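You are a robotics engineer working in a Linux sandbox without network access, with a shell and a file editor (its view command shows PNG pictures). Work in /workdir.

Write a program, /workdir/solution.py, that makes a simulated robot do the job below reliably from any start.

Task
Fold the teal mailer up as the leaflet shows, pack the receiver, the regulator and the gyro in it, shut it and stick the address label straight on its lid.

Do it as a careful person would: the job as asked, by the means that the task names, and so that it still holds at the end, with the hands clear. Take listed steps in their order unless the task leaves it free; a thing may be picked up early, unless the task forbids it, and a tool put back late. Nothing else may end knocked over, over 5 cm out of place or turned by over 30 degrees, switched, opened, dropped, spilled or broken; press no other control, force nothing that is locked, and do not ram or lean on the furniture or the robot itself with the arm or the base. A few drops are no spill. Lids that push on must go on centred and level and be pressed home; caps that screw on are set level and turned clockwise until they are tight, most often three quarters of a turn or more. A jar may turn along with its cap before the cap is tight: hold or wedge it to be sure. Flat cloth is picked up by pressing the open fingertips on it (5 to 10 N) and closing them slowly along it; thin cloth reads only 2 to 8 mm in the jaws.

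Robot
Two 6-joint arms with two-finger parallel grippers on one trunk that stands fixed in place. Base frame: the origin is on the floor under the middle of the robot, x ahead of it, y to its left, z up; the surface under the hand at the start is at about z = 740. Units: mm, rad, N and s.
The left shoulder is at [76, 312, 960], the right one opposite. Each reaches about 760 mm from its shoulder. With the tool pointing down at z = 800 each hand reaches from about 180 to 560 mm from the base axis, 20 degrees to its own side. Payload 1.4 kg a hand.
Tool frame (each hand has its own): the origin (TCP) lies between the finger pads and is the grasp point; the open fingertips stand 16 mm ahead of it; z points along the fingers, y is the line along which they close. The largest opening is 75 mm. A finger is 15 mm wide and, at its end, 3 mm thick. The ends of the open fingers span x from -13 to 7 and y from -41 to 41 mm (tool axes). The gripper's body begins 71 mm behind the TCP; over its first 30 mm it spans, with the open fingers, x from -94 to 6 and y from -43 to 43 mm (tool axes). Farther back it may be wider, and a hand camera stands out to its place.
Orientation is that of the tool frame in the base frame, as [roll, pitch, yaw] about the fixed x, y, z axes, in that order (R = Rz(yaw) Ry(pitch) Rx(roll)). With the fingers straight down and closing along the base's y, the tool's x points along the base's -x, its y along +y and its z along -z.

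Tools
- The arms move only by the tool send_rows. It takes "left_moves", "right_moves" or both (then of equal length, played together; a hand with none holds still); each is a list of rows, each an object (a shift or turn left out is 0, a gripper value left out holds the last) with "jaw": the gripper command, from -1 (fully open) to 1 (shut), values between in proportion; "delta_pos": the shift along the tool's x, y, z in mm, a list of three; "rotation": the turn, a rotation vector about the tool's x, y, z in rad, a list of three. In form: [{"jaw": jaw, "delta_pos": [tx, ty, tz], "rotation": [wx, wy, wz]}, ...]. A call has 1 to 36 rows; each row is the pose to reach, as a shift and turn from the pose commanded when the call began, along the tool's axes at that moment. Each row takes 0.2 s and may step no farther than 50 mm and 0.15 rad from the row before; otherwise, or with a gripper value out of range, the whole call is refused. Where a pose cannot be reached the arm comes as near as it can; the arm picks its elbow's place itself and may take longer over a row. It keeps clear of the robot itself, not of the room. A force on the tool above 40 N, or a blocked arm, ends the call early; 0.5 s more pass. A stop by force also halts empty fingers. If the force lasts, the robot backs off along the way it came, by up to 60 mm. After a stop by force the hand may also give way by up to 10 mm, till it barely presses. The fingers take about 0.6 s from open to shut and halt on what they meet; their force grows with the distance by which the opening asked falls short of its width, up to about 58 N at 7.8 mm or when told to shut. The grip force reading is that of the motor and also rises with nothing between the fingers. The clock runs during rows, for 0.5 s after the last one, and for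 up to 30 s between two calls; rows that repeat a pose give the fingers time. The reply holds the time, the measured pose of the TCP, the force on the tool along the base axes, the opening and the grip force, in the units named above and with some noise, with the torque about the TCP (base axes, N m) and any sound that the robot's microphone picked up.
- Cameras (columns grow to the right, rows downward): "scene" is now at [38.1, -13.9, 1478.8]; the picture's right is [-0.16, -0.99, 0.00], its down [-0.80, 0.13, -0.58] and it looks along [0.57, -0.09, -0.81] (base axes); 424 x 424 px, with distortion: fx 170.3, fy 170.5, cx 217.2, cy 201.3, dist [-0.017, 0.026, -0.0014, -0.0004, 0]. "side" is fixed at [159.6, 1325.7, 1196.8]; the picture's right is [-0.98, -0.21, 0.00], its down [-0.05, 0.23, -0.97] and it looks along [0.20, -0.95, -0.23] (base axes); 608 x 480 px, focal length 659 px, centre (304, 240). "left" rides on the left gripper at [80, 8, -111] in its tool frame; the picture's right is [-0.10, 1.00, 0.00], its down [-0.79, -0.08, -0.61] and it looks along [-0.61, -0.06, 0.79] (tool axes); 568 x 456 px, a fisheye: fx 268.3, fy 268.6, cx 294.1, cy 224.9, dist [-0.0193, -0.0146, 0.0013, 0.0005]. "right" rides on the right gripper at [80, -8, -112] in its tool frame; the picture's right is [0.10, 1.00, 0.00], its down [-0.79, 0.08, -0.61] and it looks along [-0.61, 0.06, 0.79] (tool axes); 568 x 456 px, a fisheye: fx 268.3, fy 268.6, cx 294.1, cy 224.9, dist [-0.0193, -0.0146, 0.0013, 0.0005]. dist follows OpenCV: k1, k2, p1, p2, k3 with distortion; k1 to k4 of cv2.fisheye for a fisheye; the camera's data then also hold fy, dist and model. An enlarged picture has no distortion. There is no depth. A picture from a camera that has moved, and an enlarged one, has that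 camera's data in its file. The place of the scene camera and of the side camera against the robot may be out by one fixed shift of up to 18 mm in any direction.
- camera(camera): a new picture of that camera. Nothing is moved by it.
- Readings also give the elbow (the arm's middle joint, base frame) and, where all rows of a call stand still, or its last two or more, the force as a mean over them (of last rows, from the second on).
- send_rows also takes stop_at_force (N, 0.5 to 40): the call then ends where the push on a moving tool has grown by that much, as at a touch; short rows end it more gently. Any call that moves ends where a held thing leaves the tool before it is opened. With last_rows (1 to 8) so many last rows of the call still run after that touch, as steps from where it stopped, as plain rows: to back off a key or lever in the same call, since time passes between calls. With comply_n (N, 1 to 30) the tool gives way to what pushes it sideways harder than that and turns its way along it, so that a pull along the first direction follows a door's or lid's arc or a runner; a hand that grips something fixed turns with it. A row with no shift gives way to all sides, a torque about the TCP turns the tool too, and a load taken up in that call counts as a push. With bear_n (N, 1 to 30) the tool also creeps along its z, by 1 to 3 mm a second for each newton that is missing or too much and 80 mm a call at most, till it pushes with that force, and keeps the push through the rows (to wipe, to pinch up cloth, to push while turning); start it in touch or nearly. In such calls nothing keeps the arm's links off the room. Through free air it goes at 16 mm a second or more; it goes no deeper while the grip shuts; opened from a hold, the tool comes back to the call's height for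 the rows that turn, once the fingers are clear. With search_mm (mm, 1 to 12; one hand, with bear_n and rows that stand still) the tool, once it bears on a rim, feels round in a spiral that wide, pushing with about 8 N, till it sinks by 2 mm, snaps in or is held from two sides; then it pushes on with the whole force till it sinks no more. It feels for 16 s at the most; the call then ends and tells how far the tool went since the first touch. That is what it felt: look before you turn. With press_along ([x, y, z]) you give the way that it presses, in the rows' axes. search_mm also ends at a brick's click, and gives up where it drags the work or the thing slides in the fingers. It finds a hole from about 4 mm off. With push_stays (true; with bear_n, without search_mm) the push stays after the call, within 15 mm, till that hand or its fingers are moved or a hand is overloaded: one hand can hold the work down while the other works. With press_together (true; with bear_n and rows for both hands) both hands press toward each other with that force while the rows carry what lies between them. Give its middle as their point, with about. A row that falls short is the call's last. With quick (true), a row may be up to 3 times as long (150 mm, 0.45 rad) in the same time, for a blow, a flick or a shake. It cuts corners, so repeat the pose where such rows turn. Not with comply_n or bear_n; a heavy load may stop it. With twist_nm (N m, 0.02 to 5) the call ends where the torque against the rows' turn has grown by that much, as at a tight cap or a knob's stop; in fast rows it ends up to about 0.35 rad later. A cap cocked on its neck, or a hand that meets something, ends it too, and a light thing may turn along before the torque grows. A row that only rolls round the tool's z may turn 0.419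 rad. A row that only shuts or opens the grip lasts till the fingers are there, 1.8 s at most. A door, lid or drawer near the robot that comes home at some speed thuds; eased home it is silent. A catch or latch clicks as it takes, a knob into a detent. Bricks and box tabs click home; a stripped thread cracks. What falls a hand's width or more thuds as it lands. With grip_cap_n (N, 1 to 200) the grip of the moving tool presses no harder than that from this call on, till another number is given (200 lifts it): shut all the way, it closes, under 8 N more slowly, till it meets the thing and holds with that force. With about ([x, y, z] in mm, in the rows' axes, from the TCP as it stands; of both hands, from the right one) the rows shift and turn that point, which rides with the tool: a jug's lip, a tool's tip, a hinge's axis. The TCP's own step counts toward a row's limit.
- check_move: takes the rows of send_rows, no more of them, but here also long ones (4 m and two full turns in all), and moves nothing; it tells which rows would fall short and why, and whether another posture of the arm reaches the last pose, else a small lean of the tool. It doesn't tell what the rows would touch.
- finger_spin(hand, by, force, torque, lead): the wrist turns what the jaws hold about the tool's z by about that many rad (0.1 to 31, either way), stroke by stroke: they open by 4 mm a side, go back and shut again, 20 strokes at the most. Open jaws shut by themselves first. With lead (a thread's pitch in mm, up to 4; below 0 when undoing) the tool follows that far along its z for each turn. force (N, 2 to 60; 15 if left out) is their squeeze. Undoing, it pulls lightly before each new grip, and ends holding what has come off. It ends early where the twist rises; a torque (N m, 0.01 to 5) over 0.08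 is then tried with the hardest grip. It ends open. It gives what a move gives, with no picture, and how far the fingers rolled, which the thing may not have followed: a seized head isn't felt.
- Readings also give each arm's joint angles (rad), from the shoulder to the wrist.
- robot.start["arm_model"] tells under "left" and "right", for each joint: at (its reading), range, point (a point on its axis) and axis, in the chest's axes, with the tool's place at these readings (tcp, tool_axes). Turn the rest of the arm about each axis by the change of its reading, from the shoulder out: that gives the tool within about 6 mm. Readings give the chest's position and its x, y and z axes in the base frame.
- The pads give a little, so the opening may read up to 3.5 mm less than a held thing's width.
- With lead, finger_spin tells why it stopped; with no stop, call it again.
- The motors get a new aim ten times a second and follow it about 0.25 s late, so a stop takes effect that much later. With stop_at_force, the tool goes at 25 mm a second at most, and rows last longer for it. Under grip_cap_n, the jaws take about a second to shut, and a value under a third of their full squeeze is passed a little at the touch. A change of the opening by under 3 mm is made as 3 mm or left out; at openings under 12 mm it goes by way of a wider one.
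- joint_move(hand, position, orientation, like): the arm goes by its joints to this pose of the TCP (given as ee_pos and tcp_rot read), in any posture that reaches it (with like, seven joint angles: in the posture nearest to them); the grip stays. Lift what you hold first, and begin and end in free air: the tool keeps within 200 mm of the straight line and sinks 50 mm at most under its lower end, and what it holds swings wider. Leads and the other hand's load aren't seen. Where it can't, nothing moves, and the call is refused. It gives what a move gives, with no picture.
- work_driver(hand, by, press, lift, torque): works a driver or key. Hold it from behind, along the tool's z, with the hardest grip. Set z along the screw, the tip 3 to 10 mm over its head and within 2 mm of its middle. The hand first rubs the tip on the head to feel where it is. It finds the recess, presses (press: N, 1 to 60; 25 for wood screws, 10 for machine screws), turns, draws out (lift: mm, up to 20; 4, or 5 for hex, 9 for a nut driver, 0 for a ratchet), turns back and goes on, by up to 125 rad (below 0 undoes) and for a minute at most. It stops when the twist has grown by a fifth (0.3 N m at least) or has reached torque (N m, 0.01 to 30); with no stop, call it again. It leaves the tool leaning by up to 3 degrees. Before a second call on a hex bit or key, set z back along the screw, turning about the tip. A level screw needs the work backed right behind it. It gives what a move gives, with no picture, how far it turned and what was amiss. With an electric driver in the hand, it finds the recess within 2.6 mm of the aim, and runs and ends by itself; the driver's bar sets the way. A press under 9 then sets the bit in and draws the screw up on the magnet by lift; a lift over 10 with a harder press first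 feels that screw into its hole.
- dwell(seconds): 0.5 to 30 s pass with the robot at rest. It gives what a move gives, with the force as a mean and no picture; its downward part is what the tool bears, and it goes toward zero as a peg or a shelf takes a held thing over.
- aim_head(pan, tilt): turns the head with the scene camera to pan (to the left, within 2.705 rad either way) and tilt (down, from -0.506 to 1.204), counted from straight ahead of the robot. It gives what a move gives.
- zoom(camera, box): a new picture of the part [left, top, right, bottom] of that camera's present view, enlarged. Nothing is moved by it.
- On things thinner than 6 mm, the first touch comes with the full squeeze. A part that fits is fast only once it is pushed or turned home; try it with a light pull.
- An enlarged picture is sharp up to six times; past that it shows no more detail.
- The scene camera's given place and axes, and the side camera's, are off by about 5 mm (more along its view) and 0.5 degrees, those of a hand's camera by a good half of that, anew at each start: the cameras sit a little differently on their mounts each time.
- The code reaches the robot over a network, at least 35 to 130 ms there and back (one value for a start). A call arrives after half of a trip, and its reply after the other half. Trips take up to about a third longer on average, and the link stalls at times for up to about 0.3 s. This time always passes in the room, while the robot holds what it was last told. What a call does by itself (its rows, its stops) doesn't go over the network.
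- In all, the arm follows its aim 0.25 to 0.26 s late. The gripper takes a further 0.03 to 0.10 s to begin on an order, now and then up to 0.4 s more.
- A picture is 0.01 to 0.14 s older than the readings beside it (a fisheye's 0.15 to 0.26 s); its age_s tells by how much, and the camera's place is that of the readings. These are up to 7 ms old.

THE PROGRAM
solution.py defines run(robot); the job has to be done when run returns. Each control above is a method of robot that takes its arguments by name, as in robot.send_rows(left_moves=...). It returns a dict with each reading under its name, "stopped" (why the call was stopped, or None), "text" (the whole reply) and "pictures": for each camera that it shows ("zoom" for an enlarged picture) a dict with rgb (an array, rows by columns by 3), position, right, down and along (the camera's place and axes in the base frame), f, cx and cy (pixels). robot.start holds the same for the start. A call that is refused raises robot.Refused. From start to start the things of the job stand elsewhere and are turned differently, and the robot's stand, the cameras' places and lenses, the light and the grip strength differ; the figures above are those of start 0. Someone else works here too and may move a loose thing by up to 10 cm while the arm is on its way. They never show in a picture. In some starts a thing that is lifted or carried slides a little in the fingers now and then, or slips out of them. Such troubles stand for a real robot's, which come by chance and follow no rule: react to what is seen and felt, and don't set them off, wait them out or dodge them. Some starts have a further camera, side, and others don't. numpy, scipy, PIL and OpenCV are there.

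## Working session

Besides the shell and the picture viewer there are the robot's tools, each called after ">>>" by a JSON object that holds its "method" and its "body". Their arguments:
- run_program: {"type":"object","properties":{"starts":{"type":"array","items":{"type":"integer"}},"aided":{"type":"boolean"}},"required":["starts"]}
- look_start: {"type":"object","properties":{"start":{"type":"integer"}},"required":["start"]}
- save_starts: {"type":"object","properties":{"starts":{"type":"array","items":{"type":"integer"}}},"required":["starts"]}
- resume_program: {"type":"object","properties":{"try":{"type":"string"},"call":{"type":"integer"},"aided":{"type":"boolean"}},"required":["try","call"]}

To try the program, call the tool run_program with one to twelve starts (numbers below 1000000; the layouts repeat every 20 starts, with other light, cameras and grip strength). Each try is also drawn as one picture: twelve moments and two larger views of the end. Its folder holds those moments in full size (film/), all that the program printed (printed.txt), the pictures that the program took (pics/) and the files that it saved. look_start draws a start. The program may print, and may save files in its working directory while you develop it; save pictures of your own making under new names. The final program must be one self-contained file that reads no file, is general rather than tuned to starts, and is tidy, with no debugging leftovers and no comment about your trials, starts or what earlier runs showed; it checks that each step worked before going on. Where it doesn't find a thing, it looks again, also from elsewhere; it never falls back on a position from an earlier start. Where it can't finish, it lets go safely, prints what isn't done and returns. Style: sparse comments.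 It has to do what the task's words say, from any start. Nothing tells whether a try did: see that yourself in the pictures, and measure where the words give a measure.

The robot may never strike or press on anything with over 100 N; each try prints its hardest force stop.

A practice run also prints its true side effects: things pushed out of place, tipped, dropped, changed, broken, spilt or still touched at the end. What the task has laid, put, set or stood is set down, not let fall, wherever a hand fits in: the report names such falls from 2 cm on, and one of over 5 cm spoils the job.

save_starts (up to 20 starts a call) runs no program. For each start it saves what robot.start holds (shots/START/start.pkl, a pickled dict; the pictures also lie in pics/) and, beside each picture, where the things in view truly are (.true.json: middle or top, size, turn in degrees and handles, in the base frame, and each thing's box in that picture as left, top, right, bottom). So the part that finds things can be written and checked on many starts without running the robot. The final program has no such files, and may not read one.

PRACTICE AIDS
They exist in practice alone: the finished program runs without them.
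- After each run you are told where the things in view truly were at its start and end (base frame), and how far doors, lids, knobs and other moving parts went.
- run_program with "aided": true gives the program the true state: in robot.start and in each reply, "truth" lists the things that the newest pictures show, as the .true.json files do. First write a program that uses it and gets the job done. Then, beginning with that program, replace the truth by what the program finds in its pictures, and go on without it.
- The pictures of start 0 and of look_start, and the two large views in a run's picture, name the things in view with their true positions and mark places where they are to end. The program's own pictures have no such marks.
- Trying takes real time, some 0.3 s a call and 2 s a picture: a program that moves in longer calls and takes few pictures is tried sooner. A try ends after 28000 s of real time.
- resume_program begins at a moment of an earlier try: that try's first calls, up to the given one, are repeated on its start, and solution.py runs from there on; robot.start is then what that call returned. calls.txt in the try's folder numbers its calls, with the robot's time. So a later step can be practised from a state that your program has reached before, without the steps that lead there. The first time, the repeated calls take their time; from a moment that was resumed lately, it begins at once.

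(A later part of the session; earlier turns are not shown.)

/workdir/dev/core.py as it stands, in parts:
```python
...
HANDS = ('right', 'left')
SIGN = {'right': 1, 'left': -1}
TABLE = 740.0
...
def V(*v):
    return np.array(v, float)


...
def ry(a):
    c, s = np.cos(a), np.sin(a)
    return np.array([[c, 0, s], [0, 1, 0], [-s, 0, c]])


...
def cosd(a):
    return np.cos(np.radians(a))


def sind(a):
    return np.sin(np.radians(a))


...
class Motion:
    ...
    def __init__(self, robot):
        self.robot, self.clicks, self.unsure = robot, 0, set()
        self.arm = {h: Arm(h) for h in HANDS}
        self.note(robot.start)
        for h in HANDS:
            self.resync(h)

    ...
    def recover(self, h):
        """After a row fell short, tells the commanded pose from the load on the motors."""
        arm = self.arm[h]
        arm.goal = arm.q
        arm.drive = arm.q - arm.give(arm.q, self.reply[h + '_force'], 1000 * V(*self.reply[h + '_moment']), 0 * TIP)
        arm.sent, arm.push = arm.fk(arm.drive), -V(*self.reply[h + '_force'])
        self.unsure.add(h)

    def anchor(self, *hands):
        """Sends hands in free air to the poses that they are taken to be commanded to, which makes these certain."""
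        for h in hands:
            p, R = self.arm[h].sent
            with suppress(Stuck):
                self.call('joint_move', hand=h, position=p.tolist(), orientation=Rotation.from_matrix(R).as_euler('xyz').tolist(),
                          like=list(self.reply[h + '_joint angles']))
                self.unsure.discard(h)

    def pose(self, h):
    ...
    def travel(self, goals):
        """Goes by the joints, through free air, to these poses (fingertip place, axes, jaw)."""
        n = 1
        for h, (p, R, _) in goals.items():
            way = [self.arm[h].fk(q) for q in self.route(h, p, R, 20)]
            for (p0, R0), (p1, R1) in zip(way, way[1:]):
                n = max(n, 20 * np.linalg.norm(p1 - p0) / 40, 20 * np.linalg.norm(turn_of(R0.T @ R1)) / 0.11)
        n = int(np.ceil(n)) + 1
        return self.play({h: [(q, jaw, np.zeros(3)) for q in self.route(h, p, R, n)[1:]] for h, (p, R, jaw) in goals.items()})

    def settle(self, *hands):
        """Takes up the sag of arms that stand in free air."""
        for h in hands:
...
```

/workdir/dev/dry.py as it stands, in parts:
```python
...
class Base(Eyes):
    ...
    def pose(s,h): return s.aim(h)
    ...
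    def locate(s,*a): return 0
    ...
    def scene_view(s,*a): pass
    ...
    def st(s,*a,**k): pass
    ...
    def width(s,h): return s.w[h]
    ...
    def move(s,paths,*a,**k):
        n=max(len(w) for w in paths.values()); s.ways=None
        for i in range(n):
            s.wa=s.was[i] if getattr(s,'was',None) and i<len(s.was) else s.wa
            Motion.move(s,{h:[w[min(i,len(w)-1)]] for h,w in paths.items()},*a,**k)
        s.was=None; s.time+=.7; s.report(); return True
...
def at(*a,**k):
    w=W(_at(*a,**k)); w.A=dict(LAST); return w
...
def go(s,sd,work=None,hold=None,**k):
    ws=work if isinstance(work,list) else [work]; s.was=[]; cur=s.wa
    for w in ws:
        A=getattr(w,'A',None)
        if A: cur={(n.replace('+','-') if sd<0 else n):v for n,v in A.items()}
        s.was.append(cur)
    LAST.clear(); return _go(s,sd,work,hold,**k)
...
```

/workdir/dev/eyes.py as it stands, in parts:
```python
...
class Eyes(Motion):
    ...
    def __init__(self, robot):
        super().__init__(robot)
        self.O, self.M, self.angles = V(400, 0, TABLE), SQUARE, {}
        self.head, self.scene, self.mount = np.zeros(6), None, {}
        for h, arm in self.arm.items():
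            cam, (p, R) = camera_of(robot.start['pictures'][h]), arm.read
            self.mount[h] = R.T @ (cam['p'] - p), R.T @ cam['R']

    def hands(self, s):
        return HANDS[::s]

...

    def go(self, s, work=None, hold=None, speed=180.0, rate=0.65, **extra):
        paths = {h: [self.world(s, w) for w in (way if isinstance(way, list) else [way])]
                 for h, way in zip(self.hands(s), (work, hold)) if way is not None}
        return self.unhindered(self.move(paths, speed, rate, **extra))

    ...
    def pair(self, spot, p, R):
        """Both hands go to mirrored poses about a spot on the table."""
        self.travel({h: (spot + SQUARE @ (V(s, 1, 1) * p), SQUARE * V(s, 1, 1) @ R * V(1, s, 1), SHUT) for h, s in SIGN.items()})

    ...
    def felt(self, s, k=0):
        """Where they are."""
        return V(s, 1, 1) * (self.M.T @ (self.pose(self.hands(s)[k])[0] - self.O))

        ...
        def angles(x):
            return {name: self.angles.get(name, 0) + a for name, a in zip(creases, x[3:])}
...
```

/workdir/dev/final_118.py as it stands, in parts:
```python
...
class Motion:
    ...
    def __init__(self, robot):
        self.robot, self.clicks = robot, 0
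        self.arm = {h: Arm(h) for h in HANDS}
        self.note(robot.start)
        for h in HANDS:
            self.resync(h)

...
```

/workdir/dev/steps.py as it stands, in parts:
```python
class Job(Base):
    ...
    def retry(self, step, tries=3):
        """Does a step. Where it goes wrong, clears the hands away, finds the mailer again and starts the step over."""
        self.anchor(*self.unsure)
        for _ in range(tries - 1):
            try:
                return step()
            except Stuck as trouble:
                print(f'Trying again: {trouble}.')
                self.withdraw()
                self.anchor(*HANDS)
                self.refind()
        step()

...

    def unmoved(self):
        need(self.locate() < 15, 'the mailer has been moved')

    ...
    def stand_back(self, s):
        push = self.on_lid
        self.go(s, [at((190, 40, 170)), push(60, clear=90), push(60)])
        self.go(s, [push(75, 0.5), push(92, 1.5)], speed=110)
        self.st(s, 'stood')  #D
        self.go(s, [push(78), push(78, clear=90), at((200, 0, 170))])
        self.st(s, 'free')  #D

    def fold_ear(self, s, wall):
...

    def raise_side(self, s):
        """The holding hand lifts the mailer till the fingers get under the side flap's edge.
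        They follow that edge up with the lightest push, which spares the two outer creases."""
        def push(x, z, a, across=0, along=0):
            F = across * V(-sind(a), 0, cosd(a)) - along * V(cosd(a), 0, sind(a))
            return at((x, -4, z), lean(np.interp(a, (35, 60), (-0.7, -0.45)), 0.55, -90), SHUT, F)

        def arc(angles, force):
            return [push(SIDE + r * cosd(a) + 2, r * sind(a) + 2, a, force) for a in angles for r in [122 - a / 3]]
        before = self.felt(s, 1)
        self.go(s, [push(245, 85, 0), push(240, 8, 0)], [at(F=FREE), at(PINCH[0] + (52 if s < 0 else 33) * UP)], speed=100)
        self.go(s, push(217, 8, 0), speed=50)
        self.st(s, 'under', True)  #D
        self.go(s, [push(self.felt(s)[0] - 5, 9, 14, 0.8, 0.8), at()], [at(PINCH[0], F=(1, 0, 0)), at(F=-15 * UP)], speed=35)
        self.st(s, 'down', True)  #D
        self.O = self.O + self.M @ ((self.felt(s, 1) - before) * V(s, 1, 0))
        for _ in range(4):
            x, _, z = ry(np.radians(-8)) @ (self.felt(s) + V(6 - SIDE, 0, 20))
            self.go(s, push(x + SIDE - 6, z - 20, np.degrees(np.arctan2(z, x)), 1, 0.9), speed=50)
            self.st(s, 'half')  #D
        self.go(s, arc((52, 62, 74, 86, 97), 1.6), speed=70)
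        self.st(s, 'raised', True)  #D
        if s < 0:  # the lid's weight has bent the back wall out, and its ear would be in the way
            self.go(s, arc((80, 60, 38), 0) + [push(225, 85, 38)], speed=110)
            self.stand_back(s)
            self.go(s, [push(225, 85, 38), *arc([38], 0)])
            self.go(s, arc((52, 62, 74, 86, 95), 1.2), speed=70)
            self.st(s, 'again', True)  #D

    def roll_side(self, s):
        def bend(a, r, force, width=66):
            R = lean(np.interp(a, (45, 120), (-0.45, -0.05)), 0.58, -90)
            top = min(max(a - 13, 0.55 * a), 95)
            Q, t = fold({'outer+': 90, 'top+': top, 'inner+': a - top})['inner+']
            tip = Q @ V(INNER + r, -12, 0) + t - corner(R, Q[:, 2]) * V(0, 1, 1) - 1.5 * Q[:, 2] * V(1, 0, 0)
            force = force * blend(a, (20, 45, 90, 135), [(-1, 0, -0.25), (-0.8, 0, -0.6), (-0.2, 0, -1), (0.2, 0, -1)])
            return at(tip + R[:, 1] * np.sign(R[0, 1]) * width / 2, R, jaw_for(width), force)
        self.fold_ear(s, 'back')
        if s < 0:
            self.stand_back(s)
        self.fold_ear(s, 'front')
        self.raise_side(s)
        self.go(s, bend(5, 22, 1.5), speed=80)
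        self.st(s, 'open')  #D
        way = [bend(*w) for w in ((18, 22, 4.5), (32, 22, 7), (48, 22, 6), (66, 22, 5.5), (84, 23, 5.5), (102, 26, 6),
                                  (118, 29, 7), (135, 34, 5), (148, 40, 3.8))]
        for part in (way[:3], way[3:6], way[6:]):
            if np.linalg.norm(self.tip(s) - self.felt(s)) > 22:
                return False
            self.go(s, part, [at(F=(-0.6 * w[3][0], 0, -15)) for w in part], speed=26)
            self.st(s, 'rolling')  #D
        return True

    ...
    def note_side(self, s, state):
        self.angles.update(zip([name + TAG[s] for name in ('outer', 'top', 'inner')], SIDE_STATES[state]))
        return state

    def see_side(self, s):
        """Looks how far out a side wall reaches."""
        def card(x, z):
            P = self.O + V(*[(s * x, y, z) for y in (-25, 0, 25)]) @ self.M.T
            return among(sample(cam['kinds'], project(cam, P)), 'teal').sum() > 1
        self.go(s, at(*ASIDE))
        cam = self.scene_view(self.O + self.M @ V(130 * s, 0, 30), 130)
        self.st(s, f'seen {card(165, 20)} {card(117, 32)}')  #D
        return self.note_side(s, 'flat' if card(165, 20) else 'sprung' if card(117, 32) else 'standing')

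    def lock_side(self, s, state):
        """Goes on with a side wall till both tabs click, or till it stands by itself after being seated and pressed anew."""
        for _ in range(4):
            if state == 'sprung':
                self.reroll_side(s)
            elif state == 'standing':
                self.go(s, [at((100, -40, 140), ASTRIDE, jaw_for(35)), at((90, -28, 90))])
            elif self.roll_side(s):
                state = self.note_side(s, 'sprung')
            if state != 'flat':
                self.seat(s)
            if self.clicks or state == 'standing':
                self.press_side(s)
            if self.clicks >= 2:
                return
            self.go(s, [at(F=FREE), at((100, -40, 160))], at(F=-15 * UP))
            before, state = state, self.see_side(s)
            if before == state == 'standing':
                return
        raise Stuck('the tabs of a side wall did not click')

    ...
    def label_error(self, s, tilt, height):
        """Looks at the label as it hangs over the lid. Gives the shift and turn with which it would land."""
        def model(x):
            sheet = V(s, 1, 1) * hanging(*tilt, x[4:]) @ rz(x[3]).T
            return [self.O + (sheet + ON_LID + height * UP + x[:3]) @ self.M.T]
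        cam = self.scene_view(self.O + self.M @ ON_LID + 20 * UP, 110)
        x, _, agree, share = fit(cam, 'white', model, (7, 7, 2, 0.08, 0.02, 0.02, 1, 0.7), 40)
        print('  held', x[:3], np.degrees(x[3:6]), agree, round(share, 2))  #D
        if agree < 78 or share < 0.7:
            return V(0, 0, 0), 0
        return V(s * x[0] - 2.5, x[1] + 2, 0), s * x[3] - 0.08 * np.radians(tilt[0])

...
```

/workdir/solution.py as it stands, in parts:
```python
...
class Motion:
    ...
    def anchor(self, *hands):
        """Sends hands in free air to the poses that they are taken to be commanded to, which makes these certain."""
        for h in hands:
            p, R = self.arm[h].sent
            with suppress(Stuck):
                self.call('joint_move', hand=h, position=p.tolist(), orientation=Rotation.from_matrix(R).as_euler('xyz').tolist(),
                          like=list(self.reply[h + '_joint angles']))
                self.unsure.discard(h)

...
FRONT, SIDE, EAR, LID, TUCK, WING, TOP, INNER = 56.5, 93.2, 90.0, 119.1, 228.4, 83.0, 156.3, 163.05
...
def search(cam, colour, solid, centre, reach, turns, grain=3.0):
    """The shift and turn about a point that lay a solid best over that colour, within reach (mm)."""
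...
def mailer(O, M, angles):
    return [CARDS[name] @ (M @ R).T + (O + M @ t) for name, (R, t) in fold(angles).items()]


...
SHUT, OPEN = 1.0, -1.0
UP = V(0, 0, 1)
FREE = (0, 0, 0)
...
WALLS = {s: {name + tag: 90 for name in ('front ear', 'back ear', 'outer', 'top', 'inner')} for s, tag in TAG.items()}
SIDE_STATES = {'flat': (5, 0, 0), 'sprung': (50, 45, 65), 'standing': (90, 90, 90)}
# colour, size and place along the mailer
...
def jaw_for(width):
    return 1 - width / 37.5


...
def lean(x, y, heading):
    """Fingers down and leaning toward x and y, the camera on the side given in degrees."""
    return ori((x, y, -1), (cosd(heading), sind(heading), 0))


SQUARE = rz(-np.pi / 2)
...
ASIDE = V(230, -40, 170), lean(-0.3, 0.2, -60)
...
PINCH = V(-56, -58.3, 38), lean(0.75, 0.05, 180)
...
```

```bash
cd /workdir && cp dev/steps.py dev/steps_123.bak && cp dev/core.py dev/core_123.bak && cp dev/eyes.py dev/eyes_123.bak && python3 - <<'E'
def edit(name,*pairs):
    p=f'/workdir/dev/{name}.py'; s=open(p).read()
    for a,b in pairs:
        assert s.count(a)==1,(a,s.count(a)); s=s.replace(a,b)
    open(p,'w').write(s)
def between(name,a,b):
    s=open(f'/workdir/dev/{name}.py').read(); return s[s.index(a):s.index(b)]
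edit('core',("self.robot, self.clicks, self.unsure = robot, 0, set()","self.robot, self.clicks = robot, 0"),
 ("        self.unsure.add(h)\n",""),("                self.unsure.discard(h)\n",""),
 ("    def anchor(self, *hands):\n        \"\"\"Sends hands in free air to","    def anchor(self):\n        \"\"\"Sends the hands, in free air, to"),
 ("makes these certain.\"\"\"\n        for h in hands:","makes these certain.\"\"\"\n        for h in HANDS:"),
 ("for h, (p, R, jaw) in goals.items()})\n\n\n","for h, (p, R, jaw) in goals.items()})\n\n"))
edit('eyes',("self.O, self.M, self.angles = V(400, 0, TABLE), SQUARE, {}","self.O, self.M, self.angles, self.lead = V(400, 0, TABLE), SQUARE, {}, 1"),
 ("speed=180.0, rate=0.65, **extra):\n","speed=180.0, rate=0.65, **extra):\n        self.lead = s\n"))
edit('poses',("{'flat': (5, 0, 0), 'sprung'","{'flat': (5, 0, 0), 'raised': (48, 3, 3), 'sprung'"))
edit('steps',
 (between('steps','        self.anchor(*self.unsure)','    def unmoved'),'''        self.anchor()
        for _ in range(tries - 1):
            try:
                return step()
            except Stuck as trouble:
                print(f'Trying again: {trouble}.')
                self.withdraw()
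                self.anchor()
                if self.rolling:
                    self.see_side(self.rolling)
                self.locate(*[crease for crease, angle in self.angles.items() if angle < 80])
        step()

    def withdraw(self):
        """Sets down or lets go of what the hands hold, and takes them out of the way, the holding hand last."""
        for h in self.hands(self.lead):
            self.move({h: [at(*self.pose(h), F=FREE)]})
            if h == self.carrier:
                self.move({h: [at(self.pose(h)[0] * V(1, 1, 0) + TABLE * UP)]}, speed=25, stop_at_force=8)
                self.carrier = None
            self.move({h: [at(jaw=jaw_for(min(self.width(h) + 24, 75)))] * 4}, grip_cap_n=200)
            p, R = self.pose(h)
            if p[2] < TABLE + 160 or abs(p[1] - self.O[1]) < 200:
                p = p - 45 * R[:, 2]
                self.move({h: [at(p), at(V(*p[:2], max(p[2], TABLE + 140)))]}, speed=80)
            if SIGN[h] * (self.O[1] - p[1]) < 200:
                self.move({h: [at(V(p[0], self.O[1] - 200 * SIGN[h], max(p[2], TABLE + 170)))]})
        self.pair(V(400, 0, TABLE), *ASIDE)

'''),
 (between('steps','    def see_side','    def lock_side'),'''    def see_side(self, s):
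        """Notes the state of a side wall that is most like the picture."""
        def likeness(state):
            self.note_side(s, state)
            return search(cam, 'teal', mailer(self.O, self.M, self.angles), self.O, 130, range(-45, 46, 3), 4)[2]
        self.go(s, at(*ASIDE))
        cam = self.scene_view(self.O, 420)
        self.st(s, f'seen {[round(float(likeness(state)), 2) for state in SIDE_STATES]}')  #D
        return self.note_side(s, max(SIDE_STATES, key=likeness))

'''),
 (between('steps','    def raise_side','    def roll_side'),'''    def on_flap(self, x, z, a, across=0, along=0):
        """The shut fingers under the side flap's edge, with the flap at this angle."""
        F = across * V(-sind(a), 0, cosd(a)) - along * V(cosd(a), 0, sind(a))
        return at((x, -4, z), lean(np.interp(a, (35, 60), (-0.7, -0.45)), 0.55, -90), SHUT, F)

    def flap_arc(self, angles, force):
        return [self.on_flap(SIDE + r * cosd(a) + 2, r * sind(a) + 2, a, force) for a in angles for r in [122 - a / 3]]

    def raise_side(self, s):
        """The holding hand lifts the mailer till the fingers get under the side flap's edge.
        They follow that edge up with the lightest push, which spares the two outer creases."""
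        push, before = self.on_flap, self.felt(s, 1)
        self.go(s, [push(245, 85, 0), push(240, 8, 0)], [at(F=FREE), at(PINCH[0] + (52 if s < 0 else 33) * UP)], speed=100)
        self.go(s, push(217, 8, 0), speed=50)
        self.st(s, 'under', True)  #D
        self.go(s, [push(self.felt(s)[0] - 5, 9, 14, 0.8, 0.8), at()], [at(PINCH[0], F=(1, 0, 0)), at(F=-15 * UP)], speed=35)
        self.st(s, 'down', True)  #D
        self.O = self.O + self.M @ ((self.felt(s, 1) - before) * V(s, 1, 0))
        for _ in range(4):
            x, _, z = ry(np.radians(-8)) @ (self.felt(s) + V(6 - SIDE, 0, 20))
            self.go(s, push(x + SIDE - 6, z - 20, np.degrees(np.arctan2(z, x)), 1, 0.9), speed=50)
            self.st(s, 'half')  #D
        self.go(s, self.flap_arc((52, 62, 74, 86, 97), 1.6), speed=70)
        self.st(s, 'raised', True)  #D
        if s < 0:
            self.go(s, self.flap_arc((80, 60, 38), 0) + [push(225, 85, 38)], speed=110)
            self.reraise_side(s)

    def reraise_side(self, s):
        if s < 0:  # the lid's weight has bent the back wall out, and its ear would be in the way
            self.stand_back(s)
        self.go(s, [self.on_flap(225, 85, 38), *self.flap_arc([38], 0)])
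        self.go(s, self.flap_arc((52, 62, 74, 86, 95), 1.2), speed=70)
        self.st(s, 'again', True)  #D

'''),
 ("    def roll_side(self, s):\n","    def roll_side(self, s, state):\n"),
 ("""        self.fold_ear(s, 'back')
        if s < 0:
            self.stand_back(s)
        self.fold_ear(s, 'front')
        self.raise_side(s)
""","""        if state == 'flat':
            self.fold_ear(s, 'back')
            if s < 0:
                self.stand_back(s)
            self.fold_ear(s, 'front')
            self.raise_side(s)
        else:
            self.reraise_side(s)
"""),
 ("elif self.roll_side(s):","elif self.roll_side(s, state):"),
 ("if state != 'flat':","if state in ('sprung', 'standing'):"),
 ("agree < 78 or","agree < 68 or"))
E
./build && python3 -m pyflakes solution.py 2>&1 | head; grep -n "unsure\|refind\|anchor(" solution.py; grep -n "carrier" solution.py; awk 'length>135' solution.py | wc -l; wc solution.py; cat dev/dry.py | head -40
```

```text
python3.13: No module named pyflakes
200:        self.robot, self.clicks, self.unsure = robot, 0, set()
234:        self.unsure.add(h)
236:    def anchor(self, *hands):
243:                self.unsure.discard(h)
820:        self.anchor(*self.unsure)
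827:                self.anchor(*HANDS)
828:                self.refind()
831:    def refind(self):
816:        self.carrier, self.rolling, self.grasps = None, None, set()
844:        if self.carrier:
845:            self.move({self.carrier: [at(self.pose(self.carrier)[0] * V(1, 1, 0) + TABLE * UP)]}, speed=25, stop_at_force=8)
846:            self.carrier = None
1301:            self.carrier = h
1315:        self.carrier = None
0
 1637 11103 82140 solution.py
"""dry run: steps against a fake robot; prints the tightest clearances of each call"""
import sys; sys.path.insert(0,'/workdir/dev')
exec(open('/workdir/dev/geo.py').read())
from lay import truth
exec(open('/workdir/dev/sight.py').read()+open('/workdir/dev/poses.py').read()+open('/workdir/dev/eyes.py').read())
LAST={}
_fold=fold
def fold(angles):
    LAST.update(angles); return _fold(angles)
class W(tuple): pass
_S={}
def cloud(A):
    k=tuple(sorted((n,round(float(v))) for n,v in A.items()))
    if k not in _S:
        if 'flat' not in _S: _S['flat']=sheet({},5)
        F=_fold(A); P={n:v@F[n][0].T+F[n][1] for n,v in _S['flat'].items()}
        Q=np.vstack(list(P.values()))
        if 'tip' in A: c=V(0,-FRONT,0); Q=np.vstack([v if n.startswith('front') else (v-c)@rx(np.radians(A['tip'])).T+c for n,v in P.items()])
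        _S[k]=(cKDTree(Q),np.concatenate([[n]*len(v) for n,v in P.items()]))
    return _S[k]
WALL=[-705,-605,-655,-605,-755,-755,-655,-655,-655,-555,-705,-605,-655,-605,-705,-605,-755,-705,-655,-605]
def things(n):
    T=truth(n); P=np.array([T[k]['centre'] for k in ('receiver','regulator','gyro')]); d=np.linalg.svd(P[:,:2]-P[:,:2].mean(0))[2][0]; l=T['address label']; L=rz(np.radians(l['yaw']))
    B={'tray':(V(*P.mean(0)[:2],746),rz(np.arctan2(d[1],d[0])),V(125,70,6)),'feeder':(V(*l['centre'][:2],777.5)+L@V(0,48,0),L,V(60,59,37.5)),'label':(V(*l['centre']),L,V(42,35,1)),
       'wall':(V(400,WALL[n]-100,1000),np.eye(3),V(900,100,900)),'leaflet':(V(LAY[n][0]+[365,366,295,335,333,295,358,322,335,365,338,330,320,312,322,327,335,375,345,318][n],LAY[n][1]-20,740)+ry(np.radians(35))@V(0,0,150),ry(np.radians(35)),V(2,250,150))}
    for k in ('receiver','regulator','gyro','sunscreen'):
        if k in T: B[k]=(V(*T[k]['centre']),rz(np.radians(T[k]['yaw'])),V(*T[k]['size'])/2)
    return B
def apart(P,B): return np.linalg.norm(np.maximum(np.abs((P-B[0])@B[1])-B[2],0),axis=1).min()
class Base(Eyes):
    verbose=True; slack=.6; picking=False
    def __init__(s,n):
        L=LAY[n]; s.B=things(n); s.truth=truth(n); s.angles={}; s.worst={}
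        s.arm={h:Arm(h) for h in HANDS}; s.O,s.M=frame(*L); s.A={}; s.w={h:75 for h in HANDS}; s.time=0; s.rows=[]; s.draw=[]; s.wa={}; s.clicks=2; s.carrier=None; s.unsure=set(); s.grasps=set()
        for h,a in s.arm.items():
            a.q=a.goal=a.drive=a.ik(V(315,-250*a.sign,957),ori((0,0,-1),(-1,0,0)))[0]; a.sent=a.read=a.fk(a.q)
    def pose(s,h): return s.aim(h)
    reply={'stopped':None}
    def locate(s,*a): return 0
    def see(s,*a): pass
Traceback (most recent call last):
  File "<stdin>", line 8, in <module>
  File "<stdin>", line 4, in edit
AssertionError: ('for h, (p, R, jaw) in goals.items()})\n\n\n', 0)
```

```bash
cd /workdir && cat > dev/ed1.py <<'E'
def edit(name,*pairs):
    p=f'/workdir/dev/{name}.py'; s=open(p).read()
    for a,b in pairs:
        assert s.count(a)==1,(a,s.count(a)); s=s.replace(a,b)
    open(p,'w').write(s)
def between(name,a,b):
    s=open(f'/workdir/dev/{name}.py').read(); return s[s.index(a):s.index(b)]
edit('core',("self.robot, self.clicks, self.unsure = robot, 0, set()","self.robot, self.clicks = robot, 0"),
 ("        self.unsure.add(h)\n",""),("                self.unsure.discard(h)\n",""),
 ("    def anchor(self, *hands):\n        \"\"\"Sends hands in free air to","    def anchor(self):\n        \"\"\"Sends the hands, in free air, to"),
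 ("makes these certain.\"\"\"\n        for h in hands:","makes these certain.\"\"\"\n        for h in HANDS:"))
edit('eyes',("self.O, self.M, self.angles = V(400, 0, TABLE), SQUARE, {}","self.O, self.M, self.angles, self.lead = V(400, 0, TABLE), SQUARE, {}, 1"),
 ("speed=180.0, rate=0.65, **extra):\n","speed=180.0, rate=0.65, **extra):\n        self.lead = s\n"))
edit('poses',("{'flat': (5, 0, 0), 'sprung'","{'flat': (5, 0, 0), 'raised': (48, 3, 3), 'sprung'"))
edit('steps',
 (between('steps','        self.anchor(*self.unsure)','    def unmoved'),'''        self.anchor()
        for _ in range(tries - 1):
            try:
                return step()
            except Stuck as trouble:
                print(f'Trying again: {trouble}.')
                self.withdraw()
                self.anchor()
                if self.rolling:
                    self.see_side(self.rolling)
                self.locate(*[crease for crease, angle in self.angles.items() if angle < 80])
        step()

    def withdraw(self):
        """Sets down or lets go of what the hands hold, and takes them out of the way, the holding hand last."""
        for h in self.hands(self.lead):
            self.move({h: [at(*self.pose(h), F=FREE)]})
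            if h == self.carrier:
                self.move({h: [at(self.pose(h)[0] * V(1, 1, 0) + TABLE * UP)]}, speed=25, stop_at_force=8)
                self.carrier = None
            self.move({h: [at(jaw=jaw_for(min(self.width(h) + 24, 75)))] * 4}, grip_cap_n=200)
            p, R = self.pose(h)
            if p[2] < TABLE + 160 or abs(p[1] - self.O[1]) < 200:
                p = p - 45 * R[:, 2]
                self.move({h: [at(p), at(V(*p[:2], max(p[2], TABLE + 140)))]}, speed=80)
            if SIGN[h] * (self.O[1] - p[1]) < 200:
                self.move({h: [at(V(p[0], self.O[1] - 200 * SIGN[h], max(p[2], TABLE + 170)))]})
        self.pair(V(400, 0, TABLE), *ASIDE)

'''),
 (between('steps','    def see_side','    def lock_side'),'''    def see_side(self, s):
        """Notes the state of a side wall that is most like the picture."""
        def likeness(state):
            self.note_side(s, state)
            return search(cam, 'teal', mailer(self.O, self.M, self.angles), self.O, 130, range(-45, 46, 3), 4)[2]
        self.go(s, at(*ASIDE))
        cam = self.scene_view(self.O, 420)
        self.st(s, f'seen {[round(float(likeness(state)), 2) for state in SIDE_STATES]}')  #D
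        return self.note_side(s, max(SIDE_STATES, key=likeness))

'''),
 (between('steps','    def raise_side','    def roll_side'),'''    def on_flap(self, x, z, a, across=0, along=0):
        """The shut fingers under the side flap's edge, with the flap at this angle."""
        F = across * V(-sind(a), 0, cosd(a)) - along * V(cosd(a), 0, sind(a))
        return at((x, -4, z), lean(np.interp(a, (35, 60), (-0.7, -0.45)), 0.55, -90), SHUT, F)

    def flap_arc(self, angles, force):
        return [self.on_flap(SIDE + r * cosd(a) + 2, r * sind(a) + 2, a, force) for a in angles for r in [122 - a / 3]]

    def raise_side(self, s):
        """The holding hand lifts the mailer till the fingers get under the side flap's edge.
        They follow that edge up with the lightest push, which spares the two outer creases."""
        push, before = self.on_flap, self.felt(s, 1)
        self.go(s, [push(245, 85, 0), push(240, 8, 0)], [at(F=FREE), at(PINCH[0] + (52 if s < 0 else 33) * UP)], speed=100)
        self.go(s, push(217, 8, 0), speed=50)
        self.st(s, 'under', True)  #D
        self.go(s, [push(self.felt(s)[0] - 5, 9, 14, 0.8, 0.8), at()], [at(PINCH[0], F=(1, 0, 0)), at(F=-15 * UP)], speed=35)
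        self.st(s, 'down', True)  #D
        self.O = self.O + self.M @ ((self.felt(s, 1) - before) * V(s, 1, 0))
        for _ in range(4):
            x, _, z = ry(np.radians(-8)) @ (self.felt(s) + V(6 - SIDE, 0, 20))
            self.go(s, push(x + SIDE - 6, z - 20, np.degrees(np.arctan2(z, x)), 1, 0.9), speed=50)
            self.st(s, 'half')  #D
        self.go(s, self.flap_arc((52, 62, 74, 86, 97), 1.6), speed=70)
        self.st(s, 'raised', True)  #D
        if s < 0:
            self.go(s, self.flap_arc((80, 60, 38), 0) + [push(225, 85, 38)], speed=110)
            self.reraise_side(s)

    def reraise_side(self, s):
        if s < 0:  # the lid's weight has bent the back wall out, and its ear would be in the way
            self.stand_back(s)
        self.go(s, [self.on_flap(225, 85, 38), *self.flap_arc([38], 0)])
        self.go(s, self.flap_arc((52, 62, 74, 86, 95), 1.2), speed=70)
        self.st(s, 'again', True)  #D

'''),
 ("    def roll_side(self, s):\n","    def roll_side(self, s, state):\n"),
 ("""        self.fold_ear(s, 'back')
        if s < 0:
            self.stand_back(s)
        self.fold_ear(s, 'front')
        self.raise_side(s)
""","""        if state == 'flat':
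            self.fold_ear(s, 'back')
            if s < 0:
                self.stand_back(s)
            self.fold_ear(s, 'front')
            self.raise_side(s)
        else:
            self.reraise_side(s)
"""),
 ("elif self.roll_side(s):","elif self.roll_side(s, state):"),
 ("if state != 'flat':","if state in ('sprung', 'standing'):"),
 ("agree < 78 or","agree < 68 or"))
E
python3 dev/ed1.py && ./build && grep -n "unsure\|refind\|anchor(" solution.py; diff dev/final_122.py solution.py | grep '^[<>]' | cut -c1-150 | grep '^>' | head -150 | tail -75
```

```text
235:    def anchor(self):
819:        self.anchor()
826:                self.anchor()
>         self.O, self.M, self.angles, self.lead = V(400, 0, TABLE), SQUARE, {}, 1
>         self.lead = s
>         self.carrier, self.rolling, self.grasps = None, None, set()
>         self.anchor()
>                 self.anchor()
>                 if self.rolling:
>                     self.see_side(self.rolling)
>         """Sets down or lets go of what the hands hold, and takes them out of the way, the holding hand last."""
>         for h in self.hands(self.lead):
>             self.move({h: [at(*self.pose(h), F=FREE)]})
>             if h == self.carrier:
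>                 self.move({h: [at(self.pose(h)[0] * V(1, 1, 0) + TABLE * UP)]}, speed=25, stop_at_force=8)
>                 self.carrier = None
>             self.move({h: [at(jaw=jaw_for(min(self.width(h) + 24, 75)))] * 4}, grip_cap_n=200)
>     def on_flap(self, x, z, a, across=0, along=0):
>         """The shut fingers under the side flap's edge, with the flap at this angle."""
>         F = across * V(-sind(a), 0, cosd(a)) - along * V(cosd(a), 0, sind(a))
>         return at((x, -4, z), lean(np.interp(a, (35, 60), (-0.7, -0.45)), 0.55, -90), SHUT, F)
> 
>     def flap_arc(self, angles, force):
>         return [self.on_flap(SIDE + r * cosd(a) + 2, r * sind(a) + 2, a, force) for a in angles for r in [122 - a / 3]]
> 
>         push, before = self.on_flap, self.felt(s, 1)
>         self.go(s, self.flap_arc((52, 62, 74, 86, 97), 1.6), speed=70)
>         if s < 0:
>             self.go(s, self.flap_arc((80, 60, 38), 0) + [push(225, 85, 38)], speed=110)
>             self.reraise_side(s)
> 
>     def reraise_side(self, s):
>         self.go(s, [self.on_flap(225, 85, 38), *self.flap_arc([38], 0)])
>         self.go(s, self.flap_arc((52, 62, 74, 86, 95), 1.2), speed=70)
>     def roll_side(self, s, state):
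>         if state == 'flat':
>             self.fold_ear(s, 'back')
>             if s < 0:
>                 self.stand_back(s)
>             self.fold_ear(s, 'front')
>             self.raise_side(s)
>         else:
>             self.reraise_side(s)
>         """Notes the state of a side wall that is most like the picture."""
>         def likeness(state):
>             self.note_side(s, state)
>             return search(cam, 'teal', mailer(self.O, self.M, self.angles), self.O, 130, range(-45, 46, 3), 4)[2]
>         cam = self.scene_view(self.O, 420)
>         return self.note_side(s, max(SIDE_STATES, key=likeness))
>             elif self.roll_side(s, state):
>             if state in ('sprung', 'standing'):
>         if 'outer' + TAG[s] not in self.angles:
>             self.clicks, self.rolling = 0, s
>         elif self.rolling:
>             self.lock_side(s, self.see_side(s))
>         self.rolling = None
>     def label_error(self, s, tilt, height):
>         """Looks at the label as it hangs over the lid. Gives the shift and turn with which it would land."""
>         def model(x):
>             sheet = V(s, 1, 1) * hanging(*tilt, x[4:]) @ rz(x[3]).T
>             return [self.O + (sheet + ON_LID + height * UP + x[:3]) @ self.M.T]
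>         cam = self.scene_view(self.O + self.M @ ON_LID + 20 * UP, 110)
>         x, _, agree, share = fit(cam, 'white', model, (7, 7, 2, 0.08, 0.02, 0.02, 1, 0.7), 40)
>         if agree < 68 or share < 0.7:
>             return V(0, 0, 0), 0
>         return V(s * x[0] - 2.5, x[1] + 2, 0), s * x[3] - 0.08 * np.radians(tilt[0])
> 
>             return at(spin @ tip + drift + ON_LID + up * UP, spin @ R)
>         h, drift, spin = self.hands(s)[0], DRIFT, rz(TWIST + 1.4 * skew)
>         for _ in range(3):
>             self.go(s, hold(1, 40))
>             self.settle(h)
>             self.go(s, hold(1, 22), speed=60)
>             self.wait(0.5)
>             shift, angle = self.label_error(s, tilt, 16)
>             if np.linalg.norm(shift) < 5 and abs(angle) < np.radians(1):
>                 break
>             drift, spin = drift - 0.8 * shift, rz(-0.9 * angle) @ spin
```

```bash
cd /workdir && cp solution.py dev/final_124.py && grep -c "#D" solution.py; python3 - <<'E'
import ast,builtins,symtable
src=open('/workdir/solution.py').read(); g={}; exec(src,g)
def walk(t):
    for s in t.get_symbols():
        if s.is_global() and s.is_referenced() and s.get_name() not in g and not hasattr(builtins,s.get_name()): print('undefined',s.get_name(),t.get_name())
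    for c in t.get_children(): walk(c)
walk(symtable.symtable(src,'s','exec'))
import re
attrs=set(re.findall(r'self\.(\w+)\(',src)); print([a for a in attrs if not any(hasattr(c,a) for c in (g['Job'],g['Arm']))])
E
```

```text
0
undefined k top
undefined name top
undefined panel top
undefined s top
[]
```

>>> {"method": "run_program", "body": {"starts": [241,242,248,252,253,254,255,257,258,259,260,271]}}

```text
start 241: the program ran to its end; ended at 821 s after 376 calls; force stops 0; side effects: none; picture: runs/124_start241/film.png
truly, at the start (base frame, mm): teal mailer middle [237.0, 4.0, 741.0], turned -77.0 degrees; receiver middle [443.0, 393.0, 752.0], turned 61.0 degrees; teal mailer inside top [241.0, 5.0, 743.0], turned -77.0 degrees; regulator middle [510.0, 360.0, 753.0], turned 68.0 degrees; gyro middle [376.0, 426.0, 752.0], turned 70.0 degrees; address label middle [278.0, -338.0, 815.0], turned -98.0 degrees; teal mailer back wall middle [323.0, 23.0, 741.0], turned to -0.0 degrees (shut 90.0, open 0.0); teal mailer right back ear middle [346.0, -89.0, 741.0], turned to 0.0 degrees (shut 90.0, open 0.0); teal mailer front wall middle [151.0, -15.0, 741.0], turned to -0.0 degrees (shut 90.0, open 0.0); teal mailer left back ear middle [296.0, 135.0, 741.0], turned to 0.0 degrees (shut 90.0, open 0.0); teal mailer right outer wall middle [264.0, -118.0, 741.0], turned to -0.0 degrees (shut 90.0, open 0.0); teal mailer left outer wall middle [209.0, 126.0, 741.0], turned to -0.0 degrees (shut 90.0, open 0.0); teal mailer lid middle [407.0, 42.0, 741.0], turned to -0.0 degrees (shut 90.0, open 0.0); spares tray middle [443.0, 393.0, 746.0], turned 64.0 degrees; teal mailer left lid wing middle [384.0, 145.0, 741.0], turned to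 0.0 degrees (shut 90.0, open 0.0); teal mailer right wall top middle [271.0, -152.0, 741.0], turned to 0.0 degrees (shut 90.0, open 0.0)
truly, at the end (base frame, mm): teal mailer middle [388.0, 1.0, 741.0], turned -85.0 degrees; receiver middle [377.0, 2.0, 751.0], turned 5.0 degrees; teal mailer inside top [391.0, 2.0, 743.0], turned -85.0 degrees; regulator middle [377.0, 52.0, 752.0], turned 6.0 degrees; gyro middle [384.0, -47.0, 751.0], turned 4.0 degrees; address label middle [388.0, -1.0, 804.0], turned -86.0 degrees; label feeder middle [326.0, -346.0, 777.0], turned -99.0 degrees; sunscreen middle [215.0, 635.0, 781.0], turned -100.0 degrees; spares tray middle [444.0, 394.0, 746.0], turned 64.0 degrees; field tray middle [345.0, 680.0, 755.0], turned 0.0 degrees; teal mailer left wall top middle [380.0, 91.0, 804.0], turned to 93.2 degrees (shut 90.0, open 0.0); teal mailer right wall top middle [395.0, -89.0, 804.0], turned to 92.6 degrees (shut 90.0, open 0.0); teal mailer left front ear middle [348.0, 88.0, 772.0], turned to 89.9 degrees (shut 90.0, open 0.0); teal mailer right front ear middle [364.0, -91.0, 772.0], turned to 89.5 degrees (shut 90.0, open 0.0); teal mailer left outer wall middle [379.0, 94.0, 773.0], turned to 89.6 degrees (shut 90.0, open 0.0); teal mailer left inner wall middle [380.0, 87.0, 773.0], turned to 86.1 degrees (shut 90.0, open 0.0)
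truly, parts that move: teal mailer back wall turns from 90 (shut) to 0 (open) degrees: -0 at the start, -0.1 to 148.8 on the way, 91 at the end; teal mailer right back ear turns from 90 (shut) to 0 (open) degrees: 0 at the start, -29.6 to 171.4 on the way, 89.5 at the end; teal mailer front wall turns from 90 (shut) to 0 (open) degrees: -0 at the start, -0 to 136.6 on the way, 89.4 at the end; teal mailer left back ear turns from 90 (shut) to 0 (open) degrees: 0 at the start, -12.4 to 152.6 on the way, 89.5 at the end; teal mailer right outer wall turns from 90 (shut) to 0 (open) degrees: -0 at the start, -0 to 90.7 on the way, 89.6 at the end; teal mailer left outer wall turns from 90 (shut) to 0 (open) degrees: -0 at the start, -0.1 to 90.6 on the way, 89.6 at the end; teal mailer lid turns from 90 (shut) to 0 (open) degrees: -0 at the start, -11.9 to 91.4 on the way, 91.4 at the end; teal mailer left lid wing turns from 90 (shut) to 0 (open) degrees: 0 at the start, -28.6 to 172 on the way, 98.3 at the end
The mailer is folded, packed, shut and labelled.

start 242: the program ran to its end; ended at 832 s after 380 calls; force stops 0; side effects: none; picture: runs/124_start242/film.png
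truly, at the start (base frame, mm): teal mailer middle [294.0, -36.0, 741.0], turned -70.0 degrees; receiver middle [483.0, 345.0, 752.0], turned 46.0 degrees; teal mailer inside top [298.0, -34.0, 743.0], turned -70.0 degrees; regulator middle [540.0, 296.0, 753.0], turned 53.0 degrees; gyro middle [426.0, 394.0, 752.0], turned 55.0 degrees; address label middle [249.0, -356.0, 815.0], turned -93.0 degrees; sunscreen middle [215.0, 585.0, 781.0], turned -100.0 degrees; field tray middle [345.0, 630.0, 755.0], turned 0.0 degrees; stopwatch middle [214.0, 666.0, 748.0], turned -75.0 degrees; teal mailer front wall middle [212.0, -65.0, 741.0], turned to 0.0 degrees (shut 90.0, open 0.0); teal mailer back wall middle [377.0, -6.0, 741.0], turned to -0.0 degrees (shut 90.0, open 0.0); teal mailer right front ear middle [251.0, -173.0, 741.0], turned to -0.0 degrees (shut 90.0, open 0.0); teal mailer right outer wall middle [336.0, -153.0, 741.0], turned to -0.0 degrees (shut 90.0, open 0.0); teal mailer left front ear middle [174.0, 44.0, 741.0], turned to -0.0 degrees (shut 90.0, open 0.0); teal mailer left outer wall middle [252.0, 82.0, 741.0], turned to -0.0 degrees (shut 90.0, open 0.0); teal mailer right wall top middle [348.0, -186.0, 741.0], turned to 0.0 degrees (shut 90.0, open 0.0)
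truly, at the end (base frame, mm): teal mailer middle [370.0, -9.0, 741.0], turned -91.0 degrees; receiver middle [365.0, -7.0, 751.0], turned -2.0 degrees; teal mailer inside top [374.0, -9.0, 743.0], turned -91.0 degrees; regulator middle [366.0, 43.0, 752.0], turned 0.0 degrees; gyro middle [361.0, -57.0, 751.0], turned -3.0 degrees; address label middle [365.0, -11.0, 804.0], turned -92.0 degrees; label feeder middle [297.0, -358.0, 777.0], turned -92.0 degrees; sunscreen middle [215.0, 585.0, 781.0], turned -100.0 degrees; field tray middle [345.0, 630.0, 755.0], turned 0.0 degrees; spares tray middle [487.0, 345.0, 746.0], turned 49.0 degrees; stopwatch middle [214.0, 666.0, 748.0], turned -75.0 degrees; teal mailer right wall top middle [368.0, -99.0, 804.0], turned to 92.8 degrees (shut 90.0, open 0.0); teal mailer right front ear middle [337.0, -98.0, 772.0], turned to 89.5 degrees (shut 90.0, open 0.0); teal mailer left wall top middle [372.0, 81.0, 804.0], turned to 92.9 degrees (shut 90.0, open 0.0); teal mailer right outer wall middle [368.0, -102.0, 773.0], turned to 89.6 degrees (shut 90.0, open 0.0); teal mailer left front ear middle [340.0, 82.0, 772.0], turned to 90.0 degrees (shut 90.0, open 0.0)
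truly, parts that move: teal mailer front wall turns from 90 (shut) to 0 (open) degrees: 0 at the start, 0 to 136.8 on the way, 89.4 at the end; teal mailer back wall turns from 90 (shut) to 0 (open) degrees: -0 at the start, -0.1 to 148.8 on the way, 91 at the end; teal mailer right front ear turns from 90 (shut) to 0 (open) degrees: -0 at the start, -4.2 to 170.6 on the way, 89.5 at the end; teal mailer right outer wall turns from 90 (shut) to 0 (open) degrees: -0 at the start, -0 to 90.6 on the way, 89.6 at the end; teal mailer left front ear turns from 90 (shut) to 0 (open) degrees: -0 at the start, -4.2 to 170.2 on the way, 90 at the end; teal mailer left outer wall turns from 90 (shut) to 0 (open) degrees: -0 at the start, -0.3 to 90.7 on the way, 89.6 at the end; teal mailer right wall top turns from 90 (shut) to 0 (open) degrees: 0 at the start, 0 to 98.6 on the way, 92.8 at the end; teal mailer right inner wall turns from 90 (shut) to 0 (open) degrees: 0 at the start, 0 to 105.7 on the way, 86.5 at the end
The mailer is folded, packed, shut and labelled.

start 248: the program ran to its end; ended at 796 s after 378 calls; force stops 0; side effects: none; picture: runs/124_start248/film.png
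truly, at the start (base frame, mm): teal mailer middle [263.0, 9.0, 741.0], turned -109.0 degrees; receiver middle [463.0, 336.0, 752.0], turned 171.0 degrees; teal mailer inside top [267.0, 8.0, 743.0], turned -109.0 degrees; regulator middle [470.0, 411.0, 753.0], turned 178.0 degrees; gyro middle [455.0, 262.0, 752.0], turned -180.0 degrees; address label middle [327.0, -410.0, 815.0], turned -106.0 degrees; sunscreen middle [215.0, 585.0, 781.0], turned -100.0 degrees; stopwatch middle [214.0, 666.0, 748.0], turned -75.0 degrees; field tray middle [345.0, 630.0, 755.0], turned 0.0 degrees; teal mailer back wall middle [347.0, -20.0, 741.0], turned to -0.0 degrees (shut 90.0, open 0.0); teal mailer right outer wall middle [222.0, -109.0, 741.0], turned to -0.0 degrees (shut 90.0, open 0.0); teal mailer right back ear middle [307.0, -128.0, 741.0], turned to 0.0 degrees (shut 90.0, open 0.0); teal mailer right wall top middle [211.0, -142.0, 741.0], turned to 0.0 degrees (shut 90.0, open 0.0); teal mailer front wall middle [180.0, 38.0, 741.0], turned to 0.0 degrees (shut 90.0, open 0.0); teal mailer right front ear middle [144.0, -71.0, 741.0], turned to -0.0 degrees (shut 90.0, open 0.0); teal mailer right inner wall middle [200.0, -174.0, 741.0], turned to 0.0 degrees (shut 90.0, open 0.0)
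truly, at the end (base frame, mm): teal mailer middle [398.0, 2.0, 741.0], turned -83.0 degrees; receiver middle [387.0, 2.0, 751.0], turned -173.0 degrees; teal mailer inside top [402.0, 2.0, 743.0], turned -83.0 degrees; regulator middle [383.0, 52.0, 752.0], turned -173.0 degrees; gyro middle [389.0, -48.0, 751.0], turned -175.0 degrees; address label middle [397.0, -2.0, 804.0], turned -82.0 degrees; label feeder middle [373.0, -423.0, 777.0], turned -106.0 degrees; sunscreen middle [215.0, 585.0, 781.0], turned -100.0 degrees; spares tray middle [464.0, 342.0, 746.0], turned 174.0 degrees; field tray middle [345.0, 630.0, 755.0], turned 0.0 degrees; stopwatch middle [214.0, 666.0, 748.0], turned -75.0 degrees; teal mailer right wall top middle [410.0, -88.0, 804.0], turned to 92.3 degrees (shut 90.0, open 0.0); teal mailer right front ear middle [378.0, -92.0, 772.0], turned to 89.5 degrees (shut 90.0, open 0.0); teal mailer left wall top middle [386.0, 91.0, 804.0], turned to 92.5 degrees (shut 90.0, open 0.0); teal mailer right outer wall middle [410.0, -91.0, 773.0], turned to 89.6 degrees (shut 90.0, open 0.0); teal mailer left front ear middle [355.0, 87.0, 772.0], turned to 89.7 degrees (shut 90.0, open 0.0)
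truly, parts that move: teal mailer back wall turns from 90 (shut) to 0 (open) degrees: -0 at the start, -0.1 to 147.2 on the way, 91 at the end; teal mailer right outer wall turns from 90 (shut) to 0 (open) degrees: -0 at the start, -0 to 90.6 on the way, 89.6 at the end; teal mailer right back ear turns from 90 (shut) to 0 (open) degrees: 0 at the start, -25.4 to 171.2 on the way, 89.5 at the end; teal mailer right wall top turns from 90 (shut) to 0 (open) degrees: 0 at the start, -0.1 to 98.9 on the way, 92.3 at the end; teal mailer front wall turns from 90 (shut) to 0 (open) degrees: 0 at the start, 0 to 136.1 on the way, 89.3 at the end; teal mailer right front ear turns from 90 (shut) to 0 (open) degrees: -0 at the start, -3 to 169.8 on the way, 89.5 at the end; teal mailer right inner wall turns from 90 (shut) to 0 (open) degrees: 0 at the start, -0.1 to 109.4 on the way, 87.1 at the end; teal mailer left inner wall turns from 90 (shut) to 0 (open) degrees: 0 at the start, 0 to 111.3 on the way, 86.8 at the end
The mailer is folded, packed, shut and labelled.

start 252: the program ran to its end; ended at 972 s after 465 calls; force stops 0; side effects: ml tray was pushed out of place; picture: runs/124_start252/film.png
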